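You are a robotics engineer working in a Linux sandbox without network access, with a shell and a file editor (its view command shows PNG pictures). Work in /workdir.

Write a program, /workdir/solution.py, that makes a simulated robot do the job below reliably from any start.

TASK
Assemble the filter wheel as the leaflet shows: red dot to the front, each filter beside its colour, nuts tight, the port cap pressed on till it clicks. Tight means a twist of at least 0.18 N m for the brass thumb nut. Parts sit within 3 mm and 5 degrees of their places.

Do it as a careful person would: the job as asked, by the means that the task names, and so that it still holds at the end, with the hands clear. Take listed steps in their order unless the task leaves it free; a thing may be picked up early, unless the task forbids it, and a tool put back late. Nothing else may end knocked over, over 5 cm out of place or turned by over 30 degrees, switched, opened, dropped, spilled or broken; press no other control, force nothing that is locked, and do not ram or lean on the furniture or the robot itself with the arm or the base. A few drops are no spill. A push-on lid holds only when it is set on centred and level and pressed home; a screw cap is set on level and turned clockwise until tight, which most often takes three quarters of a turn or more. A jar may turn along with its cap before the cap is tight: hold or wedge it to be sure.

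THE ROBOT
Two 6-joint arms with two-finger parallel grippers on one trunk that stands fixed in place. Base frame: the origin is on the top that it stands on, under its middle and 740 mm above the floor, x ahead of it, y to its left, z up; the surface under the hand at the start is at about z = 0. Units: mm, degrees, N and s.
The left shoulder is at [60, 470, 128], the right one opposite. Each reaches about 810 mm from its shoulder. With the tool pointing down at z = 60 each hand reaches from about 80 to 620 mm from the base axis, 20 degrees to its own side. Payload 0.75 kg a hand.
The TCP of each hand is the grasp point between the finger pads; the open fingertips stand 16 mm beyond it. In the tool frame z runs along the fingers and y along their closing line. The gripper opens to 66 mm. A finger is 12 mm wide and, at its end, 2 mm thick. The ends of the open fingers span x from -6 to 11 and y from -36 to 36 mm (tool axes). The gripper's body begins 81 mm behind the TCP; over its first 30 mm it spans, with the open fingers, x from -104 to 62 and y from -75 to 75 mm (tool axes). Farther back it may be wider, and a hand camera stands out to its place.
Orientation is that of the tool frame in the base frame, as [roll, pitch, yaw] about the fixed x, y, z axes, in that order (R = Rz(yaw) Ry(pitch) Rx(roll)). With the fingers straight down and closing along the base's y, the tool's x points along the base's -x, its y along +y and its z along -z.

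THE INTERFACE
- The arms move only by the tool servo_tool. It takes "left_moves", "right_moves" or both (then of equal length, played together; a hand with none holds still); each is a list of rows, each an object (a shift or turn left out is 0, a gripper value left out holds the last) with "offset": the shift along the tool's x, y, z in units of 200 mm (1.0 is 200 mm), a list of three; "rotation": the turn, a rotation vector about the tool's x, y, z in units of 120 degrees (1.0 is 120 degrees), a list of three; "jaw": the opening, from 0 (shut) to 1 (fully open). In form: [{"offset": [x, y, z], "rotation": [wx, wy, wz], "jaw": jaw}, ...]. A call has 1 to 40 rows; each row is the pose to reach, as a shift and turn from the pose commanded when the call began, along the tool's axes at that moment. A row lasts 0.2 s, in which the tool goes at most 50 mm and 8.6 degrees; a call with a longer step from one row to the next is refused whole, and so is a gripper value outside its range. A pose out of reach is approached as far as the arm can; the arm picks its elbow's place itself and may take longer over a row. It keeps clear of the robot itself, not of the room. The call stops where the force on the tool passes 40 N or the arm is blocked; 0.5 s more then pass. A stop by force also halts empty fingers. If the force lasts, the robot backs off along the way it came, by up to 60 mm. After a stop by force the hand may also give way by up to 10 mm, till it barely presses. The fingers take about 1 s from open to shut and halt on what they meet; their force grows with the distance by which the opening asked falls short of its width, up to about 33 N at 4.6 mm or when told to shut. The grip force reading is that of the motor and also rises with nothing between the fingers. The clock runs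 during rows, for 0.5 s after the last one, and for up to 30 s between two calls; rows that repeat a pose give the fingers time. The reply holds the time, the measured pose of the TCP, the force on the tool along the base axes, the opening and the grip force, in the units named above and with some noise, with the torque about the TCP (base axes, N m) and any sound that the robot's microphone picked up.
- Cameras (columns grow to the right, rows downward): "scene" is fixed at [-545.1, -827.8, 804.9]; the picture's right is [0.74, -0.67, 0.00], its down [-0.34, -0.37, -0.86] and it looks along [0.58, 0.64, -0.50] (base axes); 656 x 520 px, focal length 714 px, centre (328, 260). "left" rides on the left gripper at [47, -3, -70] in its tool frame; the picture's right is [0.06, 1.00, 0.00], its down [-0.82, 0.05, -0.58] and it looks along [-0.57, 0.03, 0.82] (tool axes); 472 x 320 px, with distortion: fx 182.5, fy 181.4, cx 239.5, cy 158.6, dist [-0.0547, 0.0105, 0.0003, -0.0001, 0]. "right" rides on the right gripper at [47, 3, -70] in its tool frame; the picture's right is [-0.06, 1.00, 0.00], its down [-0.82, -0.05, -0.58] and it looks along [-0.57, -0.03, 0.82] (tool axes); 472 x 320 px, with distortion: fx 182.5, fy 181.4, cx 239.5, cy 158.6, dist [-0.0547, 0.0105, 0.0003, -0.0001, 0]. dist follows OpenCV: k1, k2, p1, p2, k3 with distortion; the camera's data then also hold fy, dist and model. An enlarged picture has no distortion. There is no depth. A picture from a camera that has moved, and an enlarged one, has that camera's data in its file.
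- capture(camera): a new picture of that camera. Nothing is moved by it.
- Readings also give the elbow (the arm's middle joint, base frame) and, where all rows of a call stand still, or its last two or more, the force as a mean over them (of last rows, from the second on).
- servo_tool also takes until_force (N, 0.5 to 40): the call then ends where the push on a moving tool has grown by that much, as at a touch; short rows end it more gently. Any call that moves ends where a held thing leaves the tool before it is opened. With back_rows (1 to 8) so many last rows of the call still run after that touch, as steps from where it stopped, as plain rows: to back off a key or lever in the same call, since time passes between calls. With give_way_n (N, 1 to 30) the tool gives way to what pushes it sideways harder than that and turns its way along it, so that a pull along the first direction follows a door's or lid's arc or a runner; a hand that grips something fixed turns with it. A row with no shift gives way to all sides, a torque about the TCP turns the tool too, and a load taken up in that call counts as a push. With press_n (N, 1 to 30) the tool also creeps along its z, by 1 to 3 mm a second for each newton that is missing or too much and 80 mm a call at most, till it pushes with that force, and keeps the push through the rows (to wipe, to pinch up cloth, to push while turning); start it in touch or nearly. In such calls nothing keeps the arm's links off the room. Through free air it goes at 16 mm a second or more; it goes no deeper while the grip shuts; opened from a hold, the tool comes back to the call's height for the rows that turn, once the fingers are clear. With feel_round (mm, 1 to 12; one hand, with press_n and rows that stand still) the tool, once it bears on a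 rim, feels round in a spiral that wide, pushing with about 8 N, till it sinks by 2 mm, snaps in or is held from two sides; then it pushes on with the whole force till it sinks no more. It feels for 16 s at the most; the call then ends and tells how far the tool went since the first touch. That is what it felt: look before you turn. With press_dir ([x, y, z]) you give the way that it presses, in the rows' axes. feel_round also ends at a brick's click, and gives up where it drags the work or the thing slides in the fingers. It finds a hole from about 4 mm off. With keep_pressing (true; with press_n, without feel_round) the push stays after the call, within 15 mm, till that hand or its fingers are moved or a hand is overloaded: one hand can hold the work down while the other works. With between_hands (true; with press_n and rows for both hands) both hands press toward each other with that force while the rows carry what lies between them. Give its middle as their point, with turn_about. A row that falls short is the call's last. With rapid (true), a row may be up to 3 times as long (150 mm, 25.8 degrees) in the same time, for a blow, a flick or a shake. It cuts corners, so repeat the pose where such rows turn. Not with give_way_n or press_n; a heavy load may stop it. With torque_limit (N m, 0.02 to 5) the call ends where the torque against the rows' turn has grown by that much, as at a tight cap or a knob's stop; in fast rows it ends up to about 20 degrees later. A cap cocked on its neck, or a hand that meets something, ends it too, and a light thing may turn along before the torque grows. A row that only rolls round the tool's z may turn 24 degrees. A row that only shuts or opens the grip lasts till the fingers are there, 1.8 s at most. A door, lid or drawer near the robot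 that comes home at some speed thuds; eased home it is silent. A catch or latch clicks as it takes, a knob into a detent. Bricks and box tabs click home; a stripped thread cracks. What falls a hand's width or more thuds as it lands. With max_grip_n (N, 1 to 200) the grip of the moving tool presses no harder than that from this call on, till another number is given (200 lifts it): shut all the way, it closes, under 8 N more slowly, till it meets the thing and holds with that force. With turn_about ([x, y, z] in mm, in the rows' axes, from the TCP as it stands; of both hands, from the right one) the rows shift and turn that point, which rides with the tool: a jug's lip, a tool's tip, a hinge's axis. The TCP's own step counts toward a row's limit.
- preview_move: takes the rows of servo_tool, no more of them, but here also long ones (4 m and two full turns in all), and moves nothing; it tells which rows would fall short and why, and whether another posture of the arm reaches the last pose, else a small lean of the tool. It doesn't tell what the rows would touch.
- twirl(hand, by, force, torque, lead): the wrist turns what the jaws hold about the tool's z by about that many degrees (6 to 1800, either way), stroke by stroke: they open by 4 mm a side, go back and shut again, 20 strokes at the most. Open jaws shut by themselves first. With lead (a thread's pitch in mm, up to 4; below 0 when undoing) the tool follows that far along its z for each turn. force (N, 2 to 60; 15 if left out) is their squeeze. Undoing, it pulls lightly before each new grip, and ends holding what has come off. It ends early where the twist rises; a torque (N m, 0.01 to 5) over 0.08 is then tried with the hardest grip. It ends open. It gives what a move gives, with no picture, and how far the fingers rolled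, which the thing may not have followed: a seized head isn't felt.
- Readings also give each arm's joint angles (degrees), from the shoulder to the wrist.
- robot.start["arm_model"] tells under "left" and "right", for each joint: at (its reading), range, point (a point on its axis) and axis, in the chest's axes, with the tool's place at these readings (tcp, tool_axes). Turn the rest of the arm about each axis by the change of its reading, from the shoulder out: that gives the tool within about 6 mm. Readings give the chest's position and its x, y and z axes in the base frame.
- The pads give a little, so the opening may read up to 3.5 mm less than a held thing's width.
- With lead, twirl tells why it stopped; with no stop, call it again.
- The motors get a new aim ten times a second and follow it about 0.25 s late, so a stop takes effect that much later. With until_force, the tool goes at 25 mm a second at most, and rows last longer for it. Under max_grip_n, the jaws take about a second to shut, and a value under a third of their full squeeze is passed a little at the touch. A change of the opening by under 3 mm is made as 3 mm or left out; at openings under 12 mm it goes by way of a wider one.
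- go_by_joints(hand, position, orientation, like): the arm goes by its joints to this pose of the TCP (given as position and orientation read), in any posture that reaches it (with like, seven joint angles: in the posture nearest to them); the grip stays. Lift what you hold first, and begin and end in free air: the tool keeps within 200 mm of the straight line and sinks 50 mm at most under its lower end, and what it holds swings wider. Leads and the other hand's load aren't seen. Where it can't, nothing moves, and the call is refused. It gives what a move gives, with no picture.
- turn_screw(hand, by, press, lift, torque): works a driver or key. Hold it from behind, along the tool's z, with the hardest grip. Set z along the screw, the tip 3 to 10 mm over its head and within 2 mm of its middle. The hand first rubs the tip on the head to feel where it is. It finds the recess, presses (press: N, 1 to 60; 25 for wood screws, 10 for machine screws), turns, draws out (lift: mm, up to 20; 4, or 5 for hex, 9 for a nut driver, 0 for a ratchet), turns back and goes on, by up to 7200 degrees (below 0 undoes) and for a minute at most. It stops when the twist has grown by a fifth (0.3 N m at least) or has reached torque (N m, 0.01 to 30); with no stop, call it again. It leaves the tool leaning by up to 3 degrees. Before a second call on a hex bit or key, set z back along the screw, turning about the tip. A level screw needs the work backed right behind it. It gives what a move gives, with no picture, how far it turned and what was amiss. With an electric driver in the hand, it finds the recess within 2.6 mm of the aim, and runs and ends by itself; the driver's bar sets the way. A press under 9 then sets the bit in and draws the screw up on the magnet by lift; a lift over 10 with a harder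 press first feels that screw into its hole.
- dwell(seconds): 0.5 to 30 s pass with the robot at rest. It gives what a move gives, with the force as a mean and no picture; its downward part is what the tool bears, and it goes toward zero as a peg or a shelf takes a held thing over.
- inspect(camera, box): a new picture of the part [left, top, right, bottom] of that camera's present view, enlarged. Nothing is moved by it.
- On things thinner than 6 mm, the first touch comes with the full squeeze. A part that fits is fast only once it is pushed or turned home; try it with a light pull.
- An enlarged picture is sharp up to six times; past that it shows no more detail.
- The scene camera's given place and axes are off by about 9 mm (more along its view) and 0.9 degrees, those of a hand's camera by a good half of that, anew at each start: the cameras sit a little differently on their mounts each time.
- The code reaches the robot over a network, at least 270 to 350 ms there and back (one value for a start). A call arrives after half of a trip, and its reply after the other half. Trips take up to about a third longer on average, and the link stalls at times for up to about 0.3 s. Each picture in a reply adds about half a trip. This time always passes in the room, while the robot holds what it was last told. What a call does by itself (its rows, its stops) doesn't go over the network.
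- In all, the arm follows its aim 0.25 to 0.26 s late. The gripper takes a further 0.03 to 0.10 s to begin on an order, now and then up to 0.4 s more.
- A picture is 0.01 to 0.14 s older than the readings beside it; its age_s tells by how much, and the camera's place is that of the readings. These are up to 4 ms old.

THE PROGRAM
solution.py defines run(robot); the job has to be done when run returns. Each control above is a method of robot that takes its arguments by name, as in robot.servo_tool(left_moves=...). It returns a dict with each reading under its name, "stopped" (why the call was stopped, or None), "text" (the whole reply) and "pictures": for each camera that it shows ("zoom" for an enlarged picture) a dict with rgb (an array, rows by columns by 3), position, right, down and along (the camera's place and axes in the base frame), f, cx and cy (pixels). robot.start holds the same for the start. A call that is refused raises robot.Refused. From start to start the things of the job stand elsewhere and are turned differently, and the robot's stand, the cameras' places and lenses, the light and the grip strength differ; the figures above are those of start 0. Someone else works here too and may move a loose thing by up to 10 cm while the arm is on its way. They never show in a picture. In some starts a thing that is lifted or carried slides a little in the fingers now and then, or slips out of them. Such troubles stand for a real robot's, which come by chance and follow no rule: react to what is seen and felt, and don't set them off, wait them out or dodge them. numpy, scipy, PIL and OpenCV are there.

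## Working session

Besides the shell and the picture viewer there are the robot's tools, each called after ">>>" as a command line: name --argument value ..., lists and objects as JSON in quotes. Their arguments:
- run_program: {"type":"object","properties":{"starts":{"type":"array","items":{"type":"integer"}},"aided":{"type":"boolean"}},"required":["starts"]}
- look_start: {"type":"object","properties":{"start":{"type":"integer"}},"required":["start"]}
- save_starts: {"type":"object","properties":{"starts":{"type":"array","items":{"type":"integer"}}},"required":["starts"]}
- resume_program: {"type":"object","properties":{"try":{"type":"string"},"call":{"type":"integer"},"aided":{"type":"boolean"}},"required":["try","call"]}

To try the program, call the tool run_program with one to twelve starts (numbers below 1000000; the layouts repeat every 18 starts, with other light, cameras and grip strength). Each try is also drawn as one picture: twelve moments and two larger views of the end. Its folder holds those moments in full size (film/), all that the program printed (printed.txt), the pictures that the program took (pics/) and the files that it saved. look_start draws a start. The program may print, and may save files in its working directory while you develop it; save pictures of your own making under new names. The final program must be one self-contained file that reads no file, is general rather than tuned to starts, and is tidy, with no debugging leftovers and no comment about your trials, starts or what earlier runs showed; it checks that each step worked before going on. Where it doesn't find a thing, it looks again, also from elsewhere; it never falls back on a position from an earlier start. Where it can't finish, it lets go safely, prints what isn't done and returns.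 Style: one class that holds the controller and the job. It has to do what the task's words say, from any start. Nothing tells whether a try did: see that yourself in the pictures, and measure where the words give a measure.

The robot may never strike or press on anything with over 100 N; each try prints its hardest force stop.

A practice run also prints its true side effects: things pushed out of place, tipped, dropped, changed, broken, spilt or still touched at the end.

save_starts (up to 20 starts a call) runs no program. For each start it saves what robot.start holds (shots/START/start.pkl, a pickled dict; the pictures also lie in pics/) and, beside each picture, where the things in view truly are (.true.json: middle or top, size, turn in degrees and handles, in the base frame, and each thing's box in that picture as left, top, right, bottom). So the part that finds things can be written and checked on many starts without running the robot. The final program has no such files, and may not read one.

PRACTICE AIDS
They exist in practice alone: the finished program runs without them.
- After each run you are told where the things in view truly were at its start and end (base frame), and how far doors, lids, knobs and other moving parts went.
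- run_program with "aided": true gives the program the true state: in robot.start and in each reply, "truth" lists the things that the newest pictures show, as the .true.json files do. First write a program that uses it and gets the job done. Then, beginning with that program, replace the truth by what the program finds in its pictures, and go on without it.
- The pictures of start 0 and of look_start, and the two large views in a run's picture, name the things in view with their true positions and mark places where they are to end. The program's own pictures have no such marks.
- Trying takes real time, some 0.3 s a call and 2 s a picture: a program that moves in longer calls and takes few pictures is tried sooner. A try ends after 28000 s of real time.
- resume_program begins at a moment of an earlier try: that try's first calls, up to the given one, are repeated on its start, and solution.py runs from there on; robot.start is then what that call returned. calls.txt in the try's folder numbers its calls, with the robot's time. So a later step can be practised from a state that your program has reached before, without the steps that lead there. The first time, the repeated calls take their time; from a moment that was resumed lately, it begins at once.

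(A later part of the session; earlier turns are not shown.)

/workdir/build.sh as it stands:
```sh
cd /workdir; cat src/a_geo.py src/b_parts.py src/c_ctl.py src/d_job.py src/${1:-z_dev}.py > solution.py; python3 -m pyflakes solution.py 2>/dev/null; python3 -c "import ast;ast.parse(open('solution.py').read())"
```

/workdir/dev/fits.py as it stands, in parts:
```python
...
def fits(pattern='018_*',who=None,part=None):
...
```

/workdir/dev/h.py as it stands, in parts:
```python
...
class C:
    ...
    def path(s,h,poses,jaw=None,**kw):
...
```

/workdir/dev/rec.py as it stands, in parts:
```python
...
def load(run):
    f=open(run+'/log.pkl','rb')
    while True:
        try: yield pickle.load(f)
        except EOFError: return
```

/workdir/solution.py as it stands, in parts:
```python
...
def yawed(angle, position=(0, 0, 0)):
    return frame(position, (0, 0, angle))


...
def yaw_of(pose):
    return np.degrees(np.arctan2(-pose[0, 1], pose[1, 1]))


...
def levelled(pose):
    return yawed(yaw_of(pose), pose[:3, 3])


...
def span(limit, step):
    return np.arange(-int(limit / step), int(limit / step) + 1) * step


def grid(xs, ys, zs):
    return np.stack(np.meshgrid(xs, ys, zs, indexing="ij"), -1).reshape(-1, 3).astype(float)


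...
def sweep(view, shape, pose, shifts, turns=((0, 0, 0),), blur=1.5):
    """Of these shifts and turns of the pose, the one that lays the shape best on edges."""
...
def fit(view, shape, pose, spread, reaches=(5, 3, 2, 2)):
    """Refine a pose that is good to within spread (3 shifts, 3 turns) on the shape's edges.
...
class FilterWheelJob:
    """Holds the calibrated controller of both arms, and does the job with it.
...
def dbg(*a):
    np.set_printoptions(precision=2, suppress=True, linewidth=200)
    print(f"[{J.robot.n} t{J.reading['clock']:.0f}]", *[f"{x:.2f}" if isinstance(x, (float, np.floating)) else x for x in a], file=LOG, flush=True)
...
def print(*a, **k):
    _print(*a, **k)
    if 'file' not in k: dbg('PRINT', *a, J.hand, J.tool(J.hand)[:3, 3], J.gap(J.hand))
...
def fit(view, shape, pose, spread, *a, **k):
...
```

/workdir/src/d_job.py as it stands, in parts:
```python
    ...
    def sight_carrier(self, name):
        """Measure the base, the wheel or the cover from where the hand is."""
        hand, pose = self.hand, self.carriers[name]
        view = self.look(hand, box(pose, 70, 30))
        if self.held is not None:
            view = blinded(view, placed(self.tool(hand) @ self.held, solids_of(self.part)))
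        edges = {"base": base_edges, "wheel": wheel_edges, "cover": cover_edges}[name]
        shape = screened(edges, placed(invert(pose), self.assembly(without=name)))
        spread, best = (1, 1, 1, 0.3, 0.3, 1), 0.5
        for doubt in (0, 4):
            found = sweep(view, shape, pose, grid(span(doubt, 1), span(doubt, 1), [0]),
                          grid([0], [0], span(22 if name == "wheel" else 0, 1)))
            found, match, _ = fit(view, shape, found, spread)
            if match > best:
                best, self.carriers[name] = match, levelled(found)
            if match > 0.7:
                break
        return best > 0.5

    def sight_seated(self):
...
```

View /tmp/o.png

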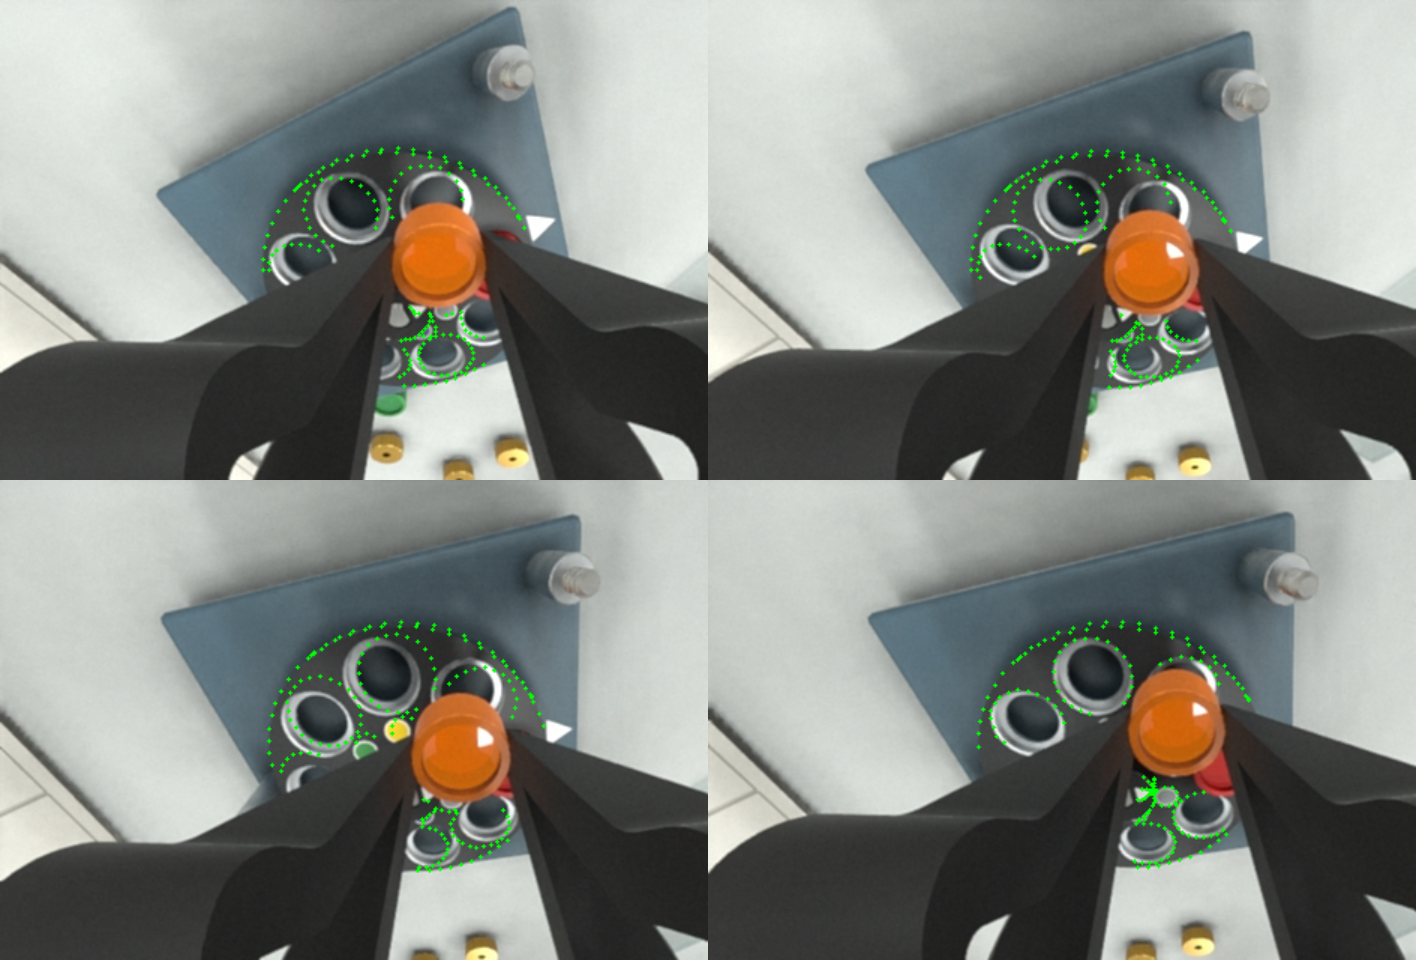

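```bash
cd /workdir && python - <<'E'
p='src/d_job.py'; s=open(p).read()
old='''        for doubt in (0, 4):
            found = sweep(view, shape, pose, grid(span(doubt, 1), span(doubt, 1), [0]),
                          grid([0], [0], span(22 if name == "wheel" else 0, 1)))
            found, match, _ = fit(view, shape, found, spread)
'''
new='''        turns = sorted(span(22 if name == "wheel" else 0, 2), key=abs)
        for doubt, turn in product((0, 4), turns):
            shifts = grid(span(doubt, 1), span(doubt, 1), [0])
            found = sweep(view, shape, pose, shifts, [(0, 0, turn)])
            found, match, _ = fit(view, shape, found, spread)
'''
assert old in s; open(p,'w').write(s.replace(old,new))
E
sh build.sh z_final; cp solution.py /tmp/newsol.py; cat > /tmp/d.py <<'E'
import sys,pickle,glob,numpy as np,time
sys.path[:0]=['/workdir','/tmp']
import final_v3 as O, newsol as N
np.set_printoptions(precision=2,suppress=True,linewidth=200)
rng=np.random.default_rng(0); res=[]
for run in sorted(glob.glob('/workdir/runs/034_*'))+sorted(glob.glob('/workdir/runs/029_*')):
    sts=sorted((int(f.split('_')[-1][:-4]),f) for f in glob.glob(run+'/state_*.pkl'))
    f=open(run+'/fits.pkl','rb')
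    while True:
        try: n,who,name,view,p0,out,loc=pickle.load(f)
        except EOFError: break
        if who!='sight_carrier' or name!='wheel': continue
        d=pickle.load(open([s for k,s in sts if k<n][-1],'rb')); view['pixels']=np.float32(view['rgb'])
        row=[]; pert=rng.uniform(-12,12)
        for S,t in((O,0),(N,0),(O,pert),(N,pert)):
            J=S.FilterWheelJob.__new__(S.FilterWheelJob); J.__dict__.update(d); J.carriers=dict(d['carriers']); J.fitted=[p for p in S.STEPS if p.name in d['fitted']]
            J.held=None; J.carriers['wheel']=loc['pose']@S.yawed(t); J.look=lambda *a:view
            ok=J.sight_carrier('wheel'); row.append(np.r_[ok,J.carriers['wheel'][:2,3],S.yaw_of(J.carriers['wheel'])])
        row=np.array(row); res.append(row)
        if not row[:,0].all() or np.ptp(row[:,3])>0.6: print(run[-12:],n,'was %.1f pert %.1f'%(S.yaw_of(loc['pose']),pert),row[:,0],row[:,3])
res=np.array(res); print(len(res),'ok',res[:,:,0].sum(0)); print('rms new-old',np.sqrt(np.median((res[:,1]-res[:,0])**2,0)), np.percentile(abs(res[:,3]-res[:,1]),[50,90,99],axis=0))
E
time python /tmp/d.py
```

```text
034_start256 234 was 0.2 pert -5.5 [1. 1. 1. 1.] [ 0.12  0.08  0.13 -2.02]
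034_start256 306 was 2.4 pert -11.6 [1. 1. 1. 1.] [5.11 5.05 5.1  4.44]
034_start256 399 was 5.2 pert 9.9 [1. 1. 1. 1.] [4.66 4.72 4.65 5.27]
034_start270 326 was -0.3 pert 11.9 [1. 1. 1. 1.] [-1.15 -1.12 -1.15  0.66]
034_start270 416 was -0.0 pert 4.5 [1. 1. 1. 1.] [-0.04 -0.01  0.03  1.3 ]
034_start271 167 was 1.2 pert 5.3 [1. 1. 1. 1.] [1.28 1.29 1.29 3.31]
034_start271 242 was 1.2 pert -4.6 [1. 1. 0. 1.] [ 7.76  1.33 -3.34  1.19]
034_start271 258 was 7.8 pert -0.3 [0. 1. 0. 1.] [7.76 0.95 7.42 0.69]
034_start271 270 was 7.8 pert 9.3 [0. 1. 0. 1.] [ 7.76  0.74 17.11  0.67]
034_start271 309 was 7.8 pert 10.4 [0. 1. 0. 1.] [ 7.76  0.73 18.18  0.76]
034_start271 327 was 7.8 pert -3.4 [0. 1. 0. 1.] [7.76 0.73 4.35 0.76]
034_start271 607 was 1.8 pert -6.5 [1. 1. 1. 1.] [ 2.55  2.52  2.53 -0.22]
034_start271 640 was 3.3 pert -10.0 [1. 1. 1. 1.] [ 0.87  0.96  0.87 -0.42]
034_start273 228 was -0.5 pert 6.9 [1. 1. 1. 1.] [-0.6  -0.57 -0.61  1.43]
034_start273 259 was -0.6 pert -6.3 [1. 1. 1. 1.] [ 1.08  1.04  1.07 -0.26]
034_start273 271 was 1.1 pert 9.0 [1. 1. 1. 1.] [0.23 0.27 0.23 2.13]
034_start273 284 was 0.2 pert -10.6 [1. 1. 1. 1.] [-0.29 -0.29 -0.33 -1.13]
034_start273 317 was -0.3 pert -3.9 [1. 1. 1. 1.] [-0.05 -0.05 -0.05 -1.78]
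034_start273 515 was -4.1 pert -6.5 [1. 1. 1. 1.] [-5.77 -5.71 -5.72 -8.59]
034_start281 216 was -0.2 pert 10.9 [1. 1. 1. 1.] [-0.24 -0.23 -0.24  1.8 ]
034_start281 332 was 0.6 pert 11.9 [1. 1. 1. 1.] [0.58 0.56 0.58 1.42]
034_start281 364 was 0.6 pert 10.8 [1. 1. 1. 1.] [0.97 0.97 0.97 2.19]
034_start281 458 was 0.4 pert 6.2 [1. 1. 1. 1.] [1.36 1.34 1.36 4.25]
034_start282 192 was -0.5 pert 5.1 [1. 1. 1. 1.] [-0.55 -0.53 -0.55  0.98]
034_start287 614 was 1.1 pert -10.4 [1. 1. 1. 1.] [ 0.9   0.9   0.93 -1.16]
029_start217 389 was 0.0 pert 11.0 [1. 1. 1. 1.] [0.2  0.25 0.2  0.88]
029_start219 242 was 0.1 pert 9.8 [1. 1. 1. 1.] [-0.09 -0.02 -0.1   1.4 ]
029_start220 180 was 0.2 pert -5.4 [1. 1. 1. 1.] [ 0.16  0.15  0.16 -2.  ]
029_start220 226 was 0.2 pert 4.9 [1. 1. 1. 1.] [0.07 0.07 0.09 1.81]
029_start220 345 was 2.8 pert -10.6 [1. 1. 1. 1.] [4.44 4.41 4.48 2.89]
029_start220 515 was -1.0 pert 11.4 [1. 1. 1. 1.] [-1.45 -1.39 -1.44 -0.11]
029_start220 531 was -1.5 pert 6.6 [1. 1. 1. 1.] [-1.44 -1.44 -1.45 -0.29]
029_start227 355 was 4.5 pert -6.1 [1. 1. 1. 1.] [4.58 4.58 4.58 1.62]
029_start230 211 was 1.1 pert -7.3 [1. 1. 1. 1.] [ 0.99  0.97  0.98 -0.91]
029_start230 469 was 2.1 pert -11.8 [1. 1. 1. 1.] [-1.07 -0.97 -1.07 -1.66]
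029_start232 448 was -3.6 pert -10.3 [1. 1. 1. 1.] [-3.58 -3.55 -3.54 -4.88]
029_start232 538 was -3.4 pert 5.9 [1. 1. 1. 1.] [-4.23 -4.2  -4.2  -0.29]
029_start233 384 was 6.8 pert 6.4 [1. 1. 1. 1.] [5.07 5.07 5.02 5.96]
029_start238 244 was 0.6 pert -0.1 [1. 1. 1. 1.] [2.81 0.52 2.64 0.52]
029_start238 257 was 2.8 pert -8.1 [1. 1. 1. 1.] [5.47 5.44 5.47 3.55]
029_start238 288 was 5.5 pert 4.2 [1. 1. 1. 1.] [5.34 5.28 5.35 6.13]
029_start238 348 was 2.8 pert 5.1 [1. 1. 1. 1.] [3.22 3.21 3.22 4.48]
029_start238 521 was 1.0 pert -9.8 [1. 1. 1. 1.] [ 2.84  2.78  2.85 -0.6 ]
029_start238 553 was 2.8 pert -7.3 [1. 1. 1. 1.] [ 0.49  0.53  0.47 -2.47]
029_start239 322 was -0.6 pert -7.6 [1. 1. 1. 1.] [ 0.89  0.86  0.87 -0.43]
029_start239 392 was 3.7 pert 7.2 [1. 1. 1. 1.] [6.38 6.18 6.38 7.19]
029_start242 204 was 1.1 pert 8.0 [1. 1. 1. 1.] [1.12 1.14 1.13 3.54]
029_start242 338 was 1.8 pert 6.7 [1. 1. 1. 1.] [0.44 0.46 0.46 3.1 ]
029_start242 588 was -3.2 pert -9.9 [1. 1. 1. 1.] [-2.88 -2.88 -2.88 -4.94]
029_start242 639 was -0.3 pert 7.2 [1. 1. 1. 1.] [1.4  1.34 1.35 4.74]
261 ok [257. 261. 256. 261.]
rms new-old [0.   0.   0.   0.03] [[0.   0.01 0.01 0.09]
 [0.   0.07 0.06 1.38]
 [0.   0.14 0.12 3.15]]
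real	1m55.702s
user	1m48.297s
sys	0m6.864s
```

```bash
cd /workdir && python - <<'E'
p='src/d_job.py'; s=open(p).read()
a=s.index("        spread, best = (1, 1, 1, 0.3, 0.3, 1), 0.5"); b=s.index("        return best > 0.5")
s=s[:a]+'''        spread, best = (1, 1, 1, 0.3, 0.3, 1), 0.5
        for doubt in (0, 4):
            shifts = grid(span(doubt, 1), span(doubt, 1), [0])
            for turn in span(22 if name == "wheel" else 0, 2):
                found = sweep(view, shape, pose, shifts, [(0, 0, turn)])
                found, match, _ = fit(view, shape, found, spread)
                if match > best:
                    best, self.carriers[name] = match, levelled(found)
            if best > 0.7:
                break
'''+s[b:]
open(p,'w').write(s)
E
sh build.sh z_final; cp solution.py /tmp/newsol.py; time python /tmp/d.py
```

```text
034_start271 242 was 1.2 pert -4.6 [1. 1. 0. 1.] [ 7.76  1.22 -3.34  1.19]
034_start271 258 was 7.8 pert -0.3 [0. 1. 0. 1.] [7.76 0.49 7.42 0.47]
034_start271 270 was 7.8 pert 9.3 [0. 1. 0. 1.] [ 7.76  0.39 17.11  0.46]
034_start271 309 was 7.8 pert 10.4 [0. 1. 0. 1.] [ 7.76  0.73 18.18  0.76]
034_start271 327 was 7.8 pert -3.4 [0. 1. 0. 1.] [7.76 0.58 4.35 0.52]
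034_start273 558 was -4.3 pert -2.3 [1. 1. 1. 1.] [-4.48 -4.25 -4.48 -5.16]
029_start216 513 was -2.3 pert -5.1 [1. 1. 1. 1.] [-2.45 -3.01 -2.4  -2.46]
029_start238 244 was 0.6 pert -0.1 [1. 1. 1. 1.] [2.81 0.16 2.64 0.46]
261 ok [257. 261. 256. 261.]
rms new-old [0.   0.   0.   0.05] [[0.   0.   0.   0.03]
 [0.   0.02 0.02 0.14]
 [0.   0.06 0.06 0.36]]
real	5m15.637s
user	4m42.532s
sys	0m32.533s
```

```bash
cd /workdir && python - <<'E'
import glob,re,numpy as np
for run in sorted(glob.glob('runs/034_*')):
    out=[];cur=None;grip=[];snap=0
    for l in open(run+'/dbg.txt'):
        if '====' in l:
            cur=[[],[]] if 'nut' in l else None
            if cur: out.append(cur)
        m=re.search(r'\] roll (\d+) (\d+) (\S+)',l)
        if m and cur is not None:
            if m[1]=='9': cur[1].append(float(m[3]))
            elif int(m[2])>280: cur[0].append(float(m[3]))
        if 'snap' in l or 'click' in l: snap+=1
    print(run[-3:],[f"{max(t)-np.median(i):.2f} ({len(t)//4})" for i,t in out],'clicks',snap)
E
sh build.sh z_final; cp solution.py final_v4.py; awk 'length>100' solution.py | wc -l; tail -5 solution.py; diff final_v3.py final_v4.py | grep -c '^[<>]'
```

```text
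256 ['0.24 (6)', '0.21 (6)', '0.28 (6)'] clicks 1
268 ['0.33 (2)', '0.34 (2)', '0.34 (2)'] clicks 1
270 ['0.43 (2)', '0.44 (2)', '0.40 (2)'] clicks 1
271 ['0.30 (4)', '0.27 (6)', '0.36 (2)'] clicks 1
273 ['0.32 (4)', '0.37 (2)', '0.30 (3)'] clicks 1
276 ['0.26 (6)', '0.23 (6)', '0.28 (6)'] clicks 1
281 ['0.29 (6)', '0.26 (6)', '0.34 (2)'] clicks 1
282 ['0.43 (2)', '0.37 (2)', '0.39 (2)'] clicks 1
284 ['0.35 (2)', '0.32 (2)', '0.39 (2)'] clicks 1
287 ['0.41 (2)', '0.42 (2)', '0.41 (2)'] clicks 1
0
                print(f"standing clear: {trouble}")


def run(robot):
    FilterWheelJob(robot).run()
34
```

>>> run_program --starts '[310,322,308,311,313,314,315,316,319,321,325,328]'

```text
start 310: the program ran to its end; ended at 1658 s after 907 calls; force stops 0; side effects: none; picture: runs/035_start310/film.png
truly, at the start (base frame, mm): thrust bush middle [400.0, -164.0, 5.0], turned 132.0 degrees; pocket wheel middle [225.0, -92.0, 11.0], turned -43.0 degrees; red filter cell middle [442.0, -47.0, 8.0], turned 81.0 degrees; orange filter cell middle [339.0, -368.0, 8.0], turned 153.0 degrees; yellow filter cell middle [121.0, -221.0, 8.0], turned -130.0 degrees; green filter cell middle [355.0, -42.0, 8.0], turned 26.0 degrees; teal filter cell middle [369.0, -264.0, 8.0], turned 15.0 degrees; blue filter cell middle [201.0, -248.0, 8.0], turned -100.0 degrees; purple filter cell middle [169.0, 29.0, 8.0], turned 88.0 degrees; grey filter cell middle [371.0, 166.0, 8.0], turned 161.0 degrees; clear wheel cover middle [235.0, 269.0, 13.0], turned -93.0 degrees; brass thumb nut middle [425.0, 166.0, 7.0], turned -38.0 degrees; brass thumb nut middle [358.0, 293.0, 7.0], turned -61.0 degrees; brass thumb nut middle [454.0, 348.0, 7.0], turned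 -116.0 degrees; port cap middle [370.0, 360.0, 6.0], turned -59.0 degrees; filter wheel leaflet middle [599.0, 75.0, 133.0], turned -90.0 degrees
truly, at the end (base frame, mm): pocket wheel middle [305.0, 75.0, 47.0], turned -90.0 degrees; red filter cell middle [263.0, 75.0, 46.0], turned 75.0 degrees; orange filter cell middle [276.0, 45.0, 46.0], turned -169.0 degrees; yellow filter cell middle [305.0, 33.0, 46.0], turned -129.0 degrees; green filter cell middle [334.0, 46.0, 46.0], turned -33.0 degrees; teal filter cell middle [347.0, 75.0, 46.0], turned 69.0 degrees; blue filter cell middle [334.0, 105.0, 46.0], turned -87.0 degrees; purple filter cell middle [304.0, 117.0, 46.0], turned 166.0 degrees; grey filter cell middle [275.0, 104.0, 46.0], turned 142.0 degrees; clear wheel cover middle [307.0, 75.0, 75.0], turned -90.0 degrees; brass thumb nut middle [243.0, 13.0, 73.0], turned 4.0 degrees; brass thumb nut middle [243.0, 137.0, 73.0], turned -76.0 degrees; brass thumb nut middle [373.0, 75.0, 73.0], turned -106.0 degrees; port cap middle [263.0, 75.0, 75.0], turned -59.0 degrees; beam splitter head middle [310.0, 425.0, 21.0], turned -90.0 degrees; screen clip middle [225.0, 420.0, 13.0], turned -90.0 degrees
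The filter wheel is assembled.

start 322: the program ran to its end; ended at 1653 s after 882 calls; force stops 0; side effects: none; picture: runs/035_start322/film.png
truly, at the start (base frame, mm): thrust bush middle [289.0, -251.0, 5.0], turned 158.0 degrees; pocket wheel middle [261.0, -86.0, 11.0], turned 4.0 degrees; red filter cell middle [359.0, -86.0, 8.0], turned -158.0 degrees; orange filter cell middle [171.0, 41.0, 8.0], turned -101.0 degrees; yellow filter cell middle [466.0, -174.0, 8.0], turned -128.0 degrees; green filter cell middle [230.0, -203.0, 8.0], turned -97.0 degrees; teal filter cell middle [366.0, -303.0, 8.0], turned -123.0 degrees; blue filter cell middle [361.0, -143.0, 8.0], turned 94.0 degrees; purple filter cell middle [43.0, -95.0, 8.0], turned -173.0 degrees; grey filter cell middle [420.0, -117.0, 8.0], turned 116.0 degrees; clear wheel cover middle [238.0, 287.0, 13.0], turned -88.0 degrees; brass thumb nut middle [426.0, 211.0, 7.0], turned -43.0 degrees; brass thumb nut middle [359.0, 202.0, 7.0], turned -116.0 degrees; brass thumb nut middle [457.0, 358.0, 7.0], turned -18.0 degrees; port cap middle [393.0, 291.0, 6.0], turned -100.0 degrees; filter wheel leaflet middle [605.0, 103.0, 133.0], turned -90.0 degrees
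truly, at the end (base frame, mm): pocket wheel middle [305.0, 75.0, 47.0], turned -89.0 degrees; red filter cell middle [263.0, 74.0, 46.0], turned -178.0 degrees; orange filter cell middle [276.0, 45.0, 46.0], turned -131.0 degrees; yellow filter cell middle [306.0, 33.0, 46.0], turned -37.0 degrees; green filter cell middle [335.0, 45.0, 46.0], turned -101.0 degrees; teal filter cell middle [347.0, 75.0, 46.0], turned 155.0 degrees; blue filter cell middle [334.0, 105.0, 46.0], turned 136.0 degrees; purple filter cell middle [304.0, 116.0, 46.0], turned 28.0 degrees; grey filter cell middle [275.0, 104.0, 46.0], turned -177.0 degrees; clear wheel cover middle [306.0, 76.0, 75.0], turned -90.0 degrees; brass thumb nut middle [243.0, 137.0, 73.0], turned -106.0 degrees; brass thumb nut middle [373.0, 75.0, 73.0], turned -57.0 degrees; brass thumb nut middle [243.0, 13.0, 73.0], turned -49.0 degrees; port cap middle [262.0, 76.0, 75.0], turned 179.0 degrees; diode laser head middle [224.0, 505.0, 21.0], turned -90.0 degrees; screen clip middle [225.0, 420.0, 13.0], turned -90.0 degrees
The filter wheel is assembled.

start 308: the program ran to its end; ended at 2092 s after 1135 calls; force stops 0; side effects: none; picture: runs/035_start308/film.png
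truly, at the start (base frame, mm): thrust bush middle [458.0, -275.0, 5.0], turned 46.0 degrees; pocket wheel middle [168.0, -95.0, 11.0], turned -42.0 degrees; red filter cell middle [586.0, -174.0, 8.0], turned 51.0 degrees; orange filter cell middle [336.0, -162.0, 8.0], turned -132.0 degrees; yellow filter cell middle [269.0, -316.0, 8.0], turned 51.0 degrees; green filter cell middle [389.0, -314.0, 8.0], turned 2.0 degrees; teal filter cell middle [185.0, -226.0, 8.0], turned 89.0 degrees; blue filter cell middle [459.0, -218.0, 8.0], turned 18.0 degrees; purple filter cell middle [117.0, 30.0, 8.0], turned 126.0 degrees; grey filter cell middle [392.0, -209.0, 8.0], turned 66.0 degrees; clear wheel cover middle [191.0, 244.0, 13.0], turned 24.0 degrees; brass thumb nut middle [457.0, 58.0, 7.0], turned -56.0 degrees; brass thumb nut middle [456.0, 186.0, 7.0], turned -127.0 degrees; brass thumb nut middle [357.0, 218.0, 7.0], turned 89.0 degrees; port cap middle [379.0, 358.0, 6.0], turned -107.0 degrees; filter wheel leaflet middle [600.0, 107.0, 133.0], turned -89.0 degrees
truly, at the end (base frame, mm): pocket wheel middle [305.0, 75.0, 47.0], turned -90.0 degrees; red filter cell middle [263.0, 75.0, 46.0], turned -158.0 degrees; orange filter cell middle [275.0, 45.0, 46.0], turned -96.0 degrees; yellow filter cell middle [305.0, 33.0, 46.0], turned 24.0 degrees; green filter cell middle [335.0, 45.0, 46.0], turned 156.0 degrees; teal filter cell middle [347.0, 75.0, 46.0], turned 132.0 degrees; blue filter cell middle [334.0, 104.0, 46.0], turned 66.0 degrees; purple filter cell middle [305.0, 117.0, 46.0], turned 16.0 degrees; grey filter cell middle [275.0, 104.0, 46.0], turned 28.0 degrees; clear wheel cover middle [307.0, 75.0, 75.0], turned -90.0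 degrees; brass thumb nut middle [243.0, 13.0, 73.0], turned -57.0 degrees; brass thumb nut middle [454.0, 302.0, 13.0], turned -24.0 degrees; brass thumb nut middle [243.0, 137.0, 73.0], turned 92.0 degrees; port cap middle [379.0, 358.0, 6.0], turned -107.0 degrees; beam splitter head middle [310.0, 425.0, 21.0], turned -90.0 degrees; mirror head middle [396.0, 425.0, 23.0], turned -90.0 degrees
fitting the left nut: it has slipped out of the fingers
Stopping: the back nut is not to be found. Not done: back nut, port cap.

start 311: the program ran to its end; ended at 1804 s after 947 calls; force stops 0; side effects: none; picture: runs/035_start311/film.png
truly, at the start (base frame, mm): thrust bush middle [548.0, -150.0, 5.0], turned 113.0 degrees; pocket wheel middle [252.0, -146.0, 11.0], turned -32.0 degrees; red filter cell middle [480.0, -329.0, 8.0], turned -50.0 degrees; orange filter cell middle [200.0, 23.0, 8.0], turned 14.0 degrees; yellow filter cell middle [371.0, -207.0, 8.0], turned 59.0 degrees; green filter cell middle [367.0, -94.0, 8.0], turned -138.0 degrees; teal filter cell middle [425.0, 115.0, 8.0], turned 99.0 degrees; blue filter cell middle [466.0, 47.0, 8.0], turned -99.0 degrees; purple filter cell middle [437.0, -255.0, 8.0], turned 14.0 degrees; grey filter cell middle [365.0, -259.0, 8.0], turned -89.0 degrees; clear wheel cover middle [98.0, 183.0, 13.0], turned 87.0 degrees; brass thumb nut middle [321.0, 241.0, 7.0], turned 177.0 degrees; brass thumb nut middle [410.0, 208.0, 7.0], turned -76.0 degrees; brass thumb nut middle [342.0, 359.0, 7.0], turned -61.0 degrees; port cap middle [430.0, 341.0, 6.0], turned -73.0 degrees; filter wheel leaflet middle [601.0, 122.0, 133.0], turned -90.0 degrees
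truly, at the end (base frame, mm): pocket wheel middle [305.0, 75.0, 47.0], turned -90.0 degrees; red filter cell middle [263.0, 75.0, 46.0], turned 23.0 degrees; orange filter cell middle [275.0, 45.0, 46.0], turned -6.0 degrees; yellow filter cell middle [305.0, 33.0, 46.0], turned 28.0 degrees; green filter cell middle [334.0, 46.0, 46.0], turned 170.0 degrees; teal filter cell middle [347.0, 75.0, 46.0], turned 159.0 degrees; blue filter cell middle [335.0, 105.0, 46.0], turned -11.0 degrees; purple filter cell middle [305.0, 117.0, 46.0], turned 97.0 degrees; grey filter cell middle [275.0, 105.0, 46.0], turned -171.0 degrees; clear wheel cover middle [306.0, 75.0, 75.0], turned -90.0 degrees; brass thumb nut middle [373.0, 75.0, 73.0], turned 145.0 degrees; brass thumb nut middle [243.0, 137.0, 73.0], turned -63.0 degrees; brass thumb nut middle [243.0, 13.0, 73.0], turned -128.0 degrees; port cap middle [262.0, 76.0, 75.0], turned -46.0 degrees; beam splitter head middle [310.0, 425.0, 21.0], turned -90.0 degrees; mirror head middle [396.0, 425.0, 23.0], turned -90.0 degrees
The filter wheel is assembled.

start 313: the program ran to its end; ended at 1870 s after 971 calls; force stops 0; side effects: none; picture: runs/035_start313/film.png
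truly, at the start (base frame, mm): thrust bush middle [492.0, -393.0, 5.0], turned 82.0 degrees; pocket wheel middle [179.0, -180.0, 11.0], turned -52.0 degrees; red filter cell middle [392.0, -176.0, 8.0], turned 48.0 degrees; orange filter cell middle [137.0, -334.0, 8.0], turned 19.0 degrees; yellow filter cell middle [430.0, -252.0, 8.0], turned -161.0 degrees; green filter cell middle [159.0, 59.0, 8.0], turned -111.0 degrees; teal filter cell middle [223.0, -368.0, 8.0], turned -132.0 degrees; blue filter cell middle [440.0, -35.0, 8.0], turned 53.0 degrees; purple filter cell middle [341.0, -374.0, 8.0], turned -175.0 degrees; grey filter cell middle [390.0, 79.0, 8.0], turned -129.0 degrees; clear wheel cover middle [270.0, 175.0, 13.0], turned -92.0 degrees; brass thumb nut middle [423.0, 26.0, 7.0], turned 132.0 degrees; brass thumb nut middle [457.0, 120.0, 7.0], turned -106.0 degrees; brass thumb nut middle [424.0, 223.0, 7.0], turned -77.0 degrees; port cap middle [407.0, 173.0, 6.0], turned -98.0 degrees; mirror head middle [396.0, 405.0, 23.0], turned -90.0 degrees
truly, at the end (base frame, mm): pocket wheel middle [305.0, -25.0, 47.0], turned -90.0 degrees; red filter cell middle [263.0, -25.0, 46.0], turned 30.0 degrees; orange filter cell middle [276.0, -55.0, 46.0], turned 109.0 degrees; yellow filter cell middle [305.0, -67.0, 46.0], turned -130.0 degrees; green filter cell middle [335.0, -54.0, 46.0], turned -73.0 degrees; teal filter cell middle [347.0, -25.0, 46.0], turned -71.0 degrees; blue filter cell middle [334.0, 5.0, 46.0], turned 87.0 degrees; purple filter cell middle [305.0, 17.0, 46.0], turned -136.0 degrees; grey filter cell middle [275.0, 5.0, 46.0], turned -147.0 degrees; clear wheel cover middle [307.0, -25.0, 75.0], turned -90.0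 degrees; brass thumb nut middle [373.0, -25.0, 73.0], turned 127.0 degrees; brass thumb nut middle [243.0, 37.0, 73.0], turned -121.0 degrees; brass thumb nut middle [243.0, -87.0, 73.0], turned -2.0 degrees; port cap middle [263.0, -25.0, 75.0], turned -158.0 degrees; diode laser head middle [224.0, 405.0, 21.0], turned -90.0 degrees; beam splitter head middle [310.0, 405.0, 21.0], turned -90.0 degrees
fitting the wheel: it has slipped out of the fingers
fitting the red cell: the fingers have not got it
fitting the right nut: it has slipped out of the fingers
fitting the right nut: it has slipped out of the fingers
The filter wheel is assembled.

start 314: the program ran to its end; ended at 1873 s after 994 calls; force stops 0; side effects: none; picture: runs/035_start314/film.png
truly, at the start (base frame, mm): thrust bush middle [312.0, -246.0, 5.0], turned -178.0 degrees; pocket wheel middle [152.0, -82.0, 11.0], turned 95.0 degrees; red filter cell middle [101.0, 123.0, 8.0], turned 108.0 degrees; orange filter cell middle [301.0, -155.0, 8.0], turned 50.0 degrees; yellow filter cell middle [551.0, -189.0, 8.0], turned -151.0 degrees; green filter cell middle [311.0, -64.0, 8.0], turned 36.0 degrees; teal filter cell middle [486.0, -177.0, 8.0], turned -111.0 degrees; blue filter cell middle [207.0, -201.0, 8.0], turned -179.0 degrees; purple filter cell middle [131.0, -242.0, 8.0], turned -100.0 degrees; grey filter cell middle [391.0, -103.0, 8.0], turned -136.0 degrees; clear wheel cover middle [163.0, 265.0, 13.0], turned 51.0 degrees; brass thumb nut middle [423.0, 148.0, 7.0], turned 49.0 degrees; brass thumb nut middle [348.0, 317.0, 7.0], turned -63.0 degrees; brass thumb nut middle [340.0, 255.0, 7.0], turned -126.0 degrees; port cap middle [441.0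, 333.0, 6.0], turned -122.0 degrees; filter wheel leaflet middle [599.0, 75.0, 133.0], turned -90.0 degrees
truly, at the end (base frame, mm): pocket wheel middle [305.0, 75.0, 47.0], turned -90.0 degrees; red filter cell middle [264.0, 75.0, 46.0], turned 128.0 degrees; orange filter cell middle [275.0, 45.0, 46.0], turned 130.0 degrees; yellow filter cell middle [305.0, 33.0, 46.0], turned -78.0 degrees; green filter cell middle [334.0, 45.0, 46.0], turned -173.0 degrees; teal filter cell middle [347.0, 75.0, 46.0], turned -143.0 degrees; blue filter cell middle [335.0, 104.0, 46.0], turned -51.0 degrees; purple filter cell middle [305.0, 116.0, 46.0], turned 72.0 degrees; grey filter cell middle [276.0, 105.0, 46.0], turned 140.0 degrees; clear wheel cover middle [308.0, 75.0, 75.0], turned -90.0 degrees; brass thumb nut middle [243.0, 13.0, 73.0], turned 109.0 degrees; brass thumb nut middle [243.0, 137.0, 73.0], turned -151.0 degrees; brass thumb nut middle [373.0, 75.0, 73.0], turned -114.0 degrees; port cap middle [264.0, 75.0, 75.0], turned -131.0 degrees; beam splitter head middle [310.0, 425.0, 21.0], turned -90.0 degrees; screen clip middle [225.0, 420.0, 13.0], turned -90.0 degrees
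The filter wheel is assembled.

start 315: the program ran to its end; ended at 1578 s after 855 calls; force stops 0; side effects: none; picture: runs/035_start315/film.png
truly, at the start (base frame, mm): pocket wheel middle [219.0, -314.0, 11.0], turned -51.0 degrees; red filter cell middle [188.0, -190.0, 8.0], turned -37.0 degrees; orange filter cell middle [366.0, -328.0, 8.0], turned 137.0 degrees; yellow filter cell middle [557.0, -403.0, 8.0], turned 86.0 degrees; green filter cell middle [483.0, -381.0, 8.0], turned -5.0 degrees; teal filter cell middle [429.0, -150.0, 8.0], turned 40.0 degrees; blue filter cell middle [180.0, -464.0, 8.0], turned 171.0 degrees; purple filter cell middle [433.0, -271.0, 8.0], turned 179.0 degrees; grey filter cell middle [435.0, 4.0, 8.0], turned 150.0 degrees; clear wheel cover middle [226.0, 64.0, 13.0], turned 175.0 degrees; brass thumb nut middle [340.0, -17.0, 7.0], turned 138.0 degrees; brass thumb nut middle [378.0, 46.0, 7.0], turned -77.0 degrees; brass thumb nut middle [354.0, 148.0, 7.0], turned -71.0 degrees; port cap middle [418.0, 130.0, 6.0], turned -103.0 degrees; beam splitter head middle [310.0, 225.0, 21.0], turned -90.0 degrees; screen clip middle [225.0, 220.0, 13.0], turned -90.0 degrees
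truly, at the end (base frame, mm): pocket wheel middle [305.0, -125.0, 47.0], turned -91.0 degrees; red filter cell middle [263.0, -125.0, 46.0], turned 3.0 degrees; orange filter cell middle [275.0, -154.0, 46.0], turned -56.0 degrees; yellow filter cell middle [304.0, -167.0, 46.0], turned 122.0 degrees; green filter cell middle [334.0, -155.0, 46.0], turned 115.0 degrees; teal filter cell middle [347.0, -126.0, 46.0], turned -49.0 degrees; blue filter cell middle [335.0, -96.0, 46.0], turned -57.0 degrees; purple filter cell middle [305.0, -83.0, 46.0], turned 179.0 degrees; grey filter cell middle [276.0, -95.0, 46.0], turned 111.0 degrees; clear wheel cover middle [307.0, -124.0, 75.0], turned -90.0 degrees; brass thumb nut middle [373.0, -125.0, 73.0], turned 87.0 degrees; brass thumb nut middle [243.0, -63.0, 73.0], turned -114.0 degrees; brass thumb nut middle [243.0, -187.0, 73.0], turned 177.0 degrees; port cap middle [263.0, -125.0, 75.0], turned -163.0 degrees; diode laser head middle [224.0, 305.0, 21.0], turned -90.0 degrees; beam splitter head middle [310.0, 305.0, 21.0], turned -90.0 degrees
The filter wheel is assembled.

start 316: the program ran to its end; ended at 1828 s after 1040 calls; force stops 0; side effects: none; picture: runs/035_start316/film.png
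truly, at the start (base frame, mm): thrust bush middle [102.0, -183.0, 5.0], turned 29.0 degrees; pocket wheel middle [233.0, -99.0, 11.0], turned 144.0 degrees; red filter cell middle [469.0, -314.0, 8.0], turned -102.0 degrees; orange filter cell middle [534.0, -190.0, 8.0], turned -27.0 degrees; yellow filter cell middle [460.0, -195.0, 8.0], turned -95.0 degrees; green filter cell middle [398.0, -160.0, 8.0], turned 27.0 degrees; teal filter cell middle [144.0, -258.0, 8.0], turned 16.0 degrees; blue filter cell middle [284.0, -222.0, 8.0], turned 14.0 degrees; purple filter cell middle [342.0, -233.0, 8.0], turned 75.0 degrees; grey filter cell middle [427.0, 49.0, 8.0], turned -75.0 degrees; clear wheel cover middle [243.0, 289.0, 13.0], turned -171.0 degrees; brass thumb nut middle [464.0, 114.0, 7.0], turned -113.0 degrees; brass thumb nut middle [366.0, 263.0, 7.0], turned -91.0 degrees; brass thumb nut middle [457.0, 360.0, 7.0], turned -89.0 degrees; port cap middle [440.0, 223.0, 6.0], turned -114.0 degrees; filter wheel leaflet middle [601.0, 77.0, 133.0], turned -90.0 degrees
truly, at the end (base frame, mm): pocket wheel middle [305.0, 75.0, 47.0], turned -91.0 degrees; red filter cell middle [263.0, 75.0, 46.0], turned -76.0 degrees; orange filter cell middle [275.0, 46.0, 46.0], turned 2.0 degrees; yellow filter cell middle [304.0, 33.0, 46.0], turned -113.0 degrees; green filter cell middle [334.0, 45.0, 46.0], turned 13.0 degrees; teal filter cell middle [347.0, 74.0, 46.0], turned -31.0 degrees; blue filter cell middle [335.0, 104.0, 46.0], turned 24.0 degrees; purple filter cell middle [305.0, 116.0, 46.0], turned 126.0 degrees; grey filter cell middle [275.0, 105.0, 46.0], turned -76.0 degrees; clear wheel cover middle [306.0, 75.0, 75.0], turned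 -90.0 degrees; brass thumb nut middle [243.0, 13.0, 73.0], turned -106.0 degrees; brass thumb nut middle [243.0, 137.0, 73.0], turned 180.0 degrees; brass thumb nut middle [373.0, 75.0, 73.0], turned -78.0 degrees; port cap middle [262.0, 76.0, 75.0], turned -166.0 degrees; screen clip middle [225.0, 420.0, 13.0], turned -90.0 degrees; beam splitter head middle [310.0, 425.0, 21.0], turned -90.0 degrees
fitting the blue cell: the fingers have not got it
The filter wheel is assembled.

start 319: the program ran to its end; ended at 1685 s after 938 calls; force stops 0; side effects: none; picture: runs/035_start319/film.png
truly, at the start (base frame, mm): thrust bush middle [451.0, -287.0, 5.0], turned 159.0 degrees; pocket wheel middle [241.0, -302.0, 11.0], turned -120.0 degrees; red filter cell middle [392.0, -445.0, 8.0], turned 102.0 degrees; orange filter cell middle [380.0, -306.0, 8.0], turned 43.0 degrees; yellow filter cell middle [410.0, -82.0, 8.0], turned -158.0 degrees; green filter cell middle [297.0, -498.0, 8.0], turned -4.0 degrees; teal filter cell middle [483.0, -342.0, 8.0], turned 168.0 degrees; blue filter cell middle [424.0, -221.0, 8.0], turned 156.0 degrees; purple filter cell middle [171.0, -113.0, 8.0], turned -49.0 degrees; grey filter cell middle [372.0, 77.0, 8.0], turned 103.0 degrees; clear wheel cover middle [205.0, 83.0, 13.0], turned 81.0 degrees; brass thumb nut middle [351.0, 4.0, 7.0], turned -28.0 degrees; brass thumb nut middle [350.0, 126.0, 7.0], turned -77.0 degrees; brass thumb nut middle [404.0, 144.0, 7.0], turned -109.0 degrees; port cap middle [424.0, 3.0, 6.0], turned 82.0 degrees; beam splitter head middle [310.0, 305.0, 21.0], turned -90.0 degrees
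truly, at the end (base frame, mm): pocket wheel middle [305.0, -125.0, 47.0], turned -90.0 degrees; red filter cell middle [263.0, -125.0, 46.0], turned -169.0 degrees; orange filter cell middle [275.0, -155.0, 46.0], turned 44.0 degrees; yellow filter cell middle [305.0, -167.0, 46.0], turned -150.0 degrees; green filter cell middle [334.0, -155.0, 46.0], turned 94.0 degrees; teal filter cell middle [347.0, -125.0, 46.0], turned 38.0 degrees; blue filter cell middle [334.0, -96.0, 46.0], turned -92.0 degrees; purple filter cell middle [304.0, -84.0, 46.0], turned -80.0 degrees; grey filter cell middle [275.0, -95.0, 46.0], turned 33.0 degrees; clear wheel cover middle [307.0, -125.0, 75.0], turned -90.0 degrees; brass thumb nut middle [243.0, -187.0, 73.0], turned 93.0 degrees; brass thumb nut middle [243.0, -63.0, 73.0], turned -98.0 degrees; brass thumb nut middle [373.0, -125.0, 73.0], turned 140.0 degrees; port cap middle [263.0, -125.0, 75.0], turned 162.0 degrees; beam splitter head middle [310.0, 305.0, 21.0], turned -90.0 degrees; mirror head middle [396.0, 305.0, 23.0], turned -90.0 degrees
The filter wheel is assembled.

start 321: the program ran to its end; ended at 1778 s after 980 calls; force stops 0; side effects: none; picture: runs/035_start321/film.png
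truly, at the start (base frame, mm): thrust bush middle [342.0, -210.0, 5.0], turned -57.0 degrees; pocket wheel middle [149.0, -66.0, 11.0], turned 177.0 degrees; red filter cell middle [405.0, -169.0, 8.0], turned -105.0 degrees; orange filter cell middle [307.0, -313.0, 8.0], turned -143.0 degrees; yellow filter cell middle [533.0, -164.0, 8.0], turned 61.0 degrees; green filter cell middle [379.0, 219.0, 8.0], turned 30.0 degrees; teal filter cell middle [170.0, 46.0, 8.0], turned 122.0 degrees; blue filter cell middle [403.0, 7.0, 8.0], turned 110.0 degrees; purple filter cell middle [377.0, -314.0, 8.0], turned -31.0 degrees; grey filter cell middle [294.0, 199.0, 8.0], turned -125.0 degrees; clear wheel cover middle [142.0, 254.0, 13.0], turned 41.0 degrees; brass thumb nut middle [411.0, 133.0, 7.0], turned 63.0 degrees; brass thumb nut middle [344.0, 280.0, 7.0], turned -72.0 degrees; brass thumb nut middle [426.0, 369.0, 7.0], turned -67.0 degrees; port cap middle [462.0, 309.0, 6.0], turned -91.0 degrees; filter wheel leaflet middle [597.0, 95.0, 133.0], turned -91.0 degrees
truly, at the end (base frame, mm): pocket wheel middle [305.0, 75.0, 47.0], turned -90.0 degrees; red filter cell middle [264.0, 75.0, 46.0], turned -77.0 degrees; orange filter cell middle [276.0, 45.0, 46.0], turned -101.0 degrees; yellow filter cell middle [305.0, 33.0, 46.0], turned -31.0 degrees; green filter cell middle [334.0, 45.0, 46.0], turned -53.0 degrees; teal filter cell middle [347.0, 75.0, 46.0], turned -90.0 degrees; blue filter cell middle [335.0, 105.0, 46.0], turned 89.0 degrees; purple filter cell middle [305.0, 117.0, 46.0], turned 101.0 degrees; grey filter cell middle [276.0, 104.0, 46.0], turned -127.0 degrees; clear wheel cover middle [308.0, 74.0, 75.0], turned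 -90.0 degrees; brass thumb nut middle [243.0, 13.0, 73.0], turned 160.0 degrees; brass thumb nut middle [243.0, 137.0, 73.0], turned -149.0 degrees; brass thumb nut middle [373.0, 75.0, 73.0], turned -115.0 degrees; port cap middle [264.0, 74.0, 75.0], turned 163.0 degrees; beam splitter head middle [310.0, 425.0, 21.0], turned -90.0 degrees; screen clip middle [225.0, 420.0, 13.0], turned -90.0 degrees
The filter wheel is assembled.

start 325: the program ran to its end; ended at 1753 s after 954 calls; force stops 0; side effects: none; picture: runs/035_start325/film.png
truly, at the start (base frame, mm): thrust bush middle [466.0, 34.0, 5.0], turned -103.0 degrees; pocket wheel middle [248.0, -110.0, 11.0], turned 132.0 degrees; red filter cell middle [389.0, -86.0, 8.0], turned -80.0 degrees; orange filter cell middle [467.0, -166.0, 8.0], turned 99.0 degrees; yellow filter cell middle [131.0, -249.0, 8.0], turned 106.0 degrees; green filter cell middle [361.0, 170.0, 8.0], turned 172.0 degrees; teal filter cell middle [383.0, -192.0, 8.0], turned -151.0 degrees; blue filter cell middle [370.0, -266.0, 8.0], turned 175.0 degrees; purple filter cell middle [436.0, 169.0, 8.0], turned -116.0 degrees; grey filter cell middle [456.0, -237.0, 8.0], turned -118.0 degrees; clear wheel cover middle [138.0, 221.0, 13.0], turned 37.0 degrees; brass thumb nut middle [350.0, 283.0, 7.0], turned -98.0 degrees; brass thumb nut middle [390.0, 224.0, 7.0], turned -119.0 degrees; brass thumb nut middle [299.0, 269.0, 7.0], turned -89.0 degrees; port cap middle [356.0, 346.0, 6.0], turned -115.0 degrees; filter wheel leaflet middle [602.0, 64.0, 133.0], turned -91.0 degrees
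truly, at the end (base frame, mm): pocket wheel middle [305.0, 75.0, 47.0], turned -90.0 degrees; red filter cell middle [263.0, 75.0, 46.0], turned -44.0 degrees; orange filter cell middle [276.0, 45.0, 46.0], turned -140.0 degrees; yellow filter cell middle [305.0, 33.0, 46.0], turned 108.0 degrees; green filter cell middle [335.0, 45.0, 46.0], turned 121.0 degrees; teal filter cell middle [347.0, 75.0, 46.0], turned -155.0 degrees; blue filter cell middle [335.0, 105.0, 46.0], turned -169.0 degrees; purple filter cell middle [305.0, 117.0, 46.0], turned -111.0 degrees; grey filter cell middle [275.0, 105.0, 46.0], turned 63.0 degrees; clear wheel cover middle [306.0, 74.0, 75.0], turned -90.0 degrees; brass thumb nut middle [373.0, 75.0, 73.0], turned -56.0 degrees; brass thumb nut middle [243.0, 13.0, 73.0], turned -139.0 degrees; brass thumb nut middle [243.0, 137.0, 73.0], turned -148.0 degrees; port cap middle [262.0, 75.0, 75.0], turned -145.0 degrees; beam splitter head middle [310.0, 425.0, 21.0], turned -90.0 degrees; screen clip middle [225.0, 420.0, 13.0], turned -90.0 degrees
The filter wheel is assembled.

start 328: the program ran to its end; ended at 1766 s after 893 calls; force stops 0; side effects: none; picture: runs/035_start328/film.png
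truly, at the start (base frame, mm): thrust bush middle [400.0, -164.0, 5.0], turned 132.0 degrees; pocket wheel middle [225.0, -92.0, 11.0], turned -43.0 degrees; red filter cell middle [442.0, -47.0, 8.0], turned 81.0 degrees; orange filter cell middle [339.0, -368.0, 8.0], turned 153.0 degrees; yellow filter cell middle [121.0, -221.0, 8.0], turned -130.0 degrees; green filter cell middle [355.0, -42.0, 8.0], turned 26.0 degrees; teal filter cell middle [369.0, -264.0, 8.0], turned 15.0 degrees; blue filter cell middle [201.0, -248.0, 8.0], turned -100.0 degrees; purple filter cell middle [169.0, 29.0, 8.0], turned 88.0 degrees; grey filter cell middle [371.0, 166.0, 8.0], turned 161.0 degrees; clear wheel cover middle [235.0, 269.0, 13.0], turned -93.0 degrees; brass thumb nut middle [425.0, 166.0, 7.0], turned -38.0 degrees; brass thumb nut middle [358.0, 293.0, 7.0], turned -61.0 degrees; brass thumb nut middle [454.0, 348.0, 7.0], turned -116.0 degrees; port cap middle [370.0, 360.0, 6.0], turned -59.0 degrees; filter wheel leaflet middle [599.0, 75.0, 133.0], turned -90.0 degrees
truly, at the end (base frame, mm): pocket wheel middle [305.0, 75.0, 47.0], turned -89.0 degrees; red filter cell middle [263.0, 74.0, 46.0], turned 88.0 degrees; orange filter cell middle [276.0, 45.0, 46.0], turned -145.0 degrees; yellow filter cell middle [306.0, 33.0, 46.0], turned 79.0 degrees; green filter cell middle [335.0, 46.0, 46.0], turned 158.0 degrees; teal filter cell middle [347.0, 76.0, 46.0], turned -9.0 degrees; blue filter cell middle [335.0, 105.0, 46.0], turned -8.0 degrees; purple filter cell middle [304.0, 117.0, 46.0], turned 59.0 degrees; grey filter cell middle [275.0, 104.0, 46.0], turned 155.0 degrees; clear wheel cover middle [306.0, 76.0, 75.0], turned -90.0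 degrees; brass thumb nut middle [243.0, 13.0, 73.0], turned -1.0 degrees; brass thumb nut middle [243.0, 137.0, 73.0], turned -77.0 degrees; brass thumb nut middle [373.0, 75.0, 73.0], turned -92.0 degrees; port cap middle [262.0, 76.0, 75.0], turned -48.0 degrees; beam splitter head middle [310.0, 425.0, 21.0], turned -90.0 degrees; screen clip middle [225.0, 420.0, 13.0], turned -90.0 degrees
fitting the orange cell: the fingers have not got it
The filter wheel is assembled.
```

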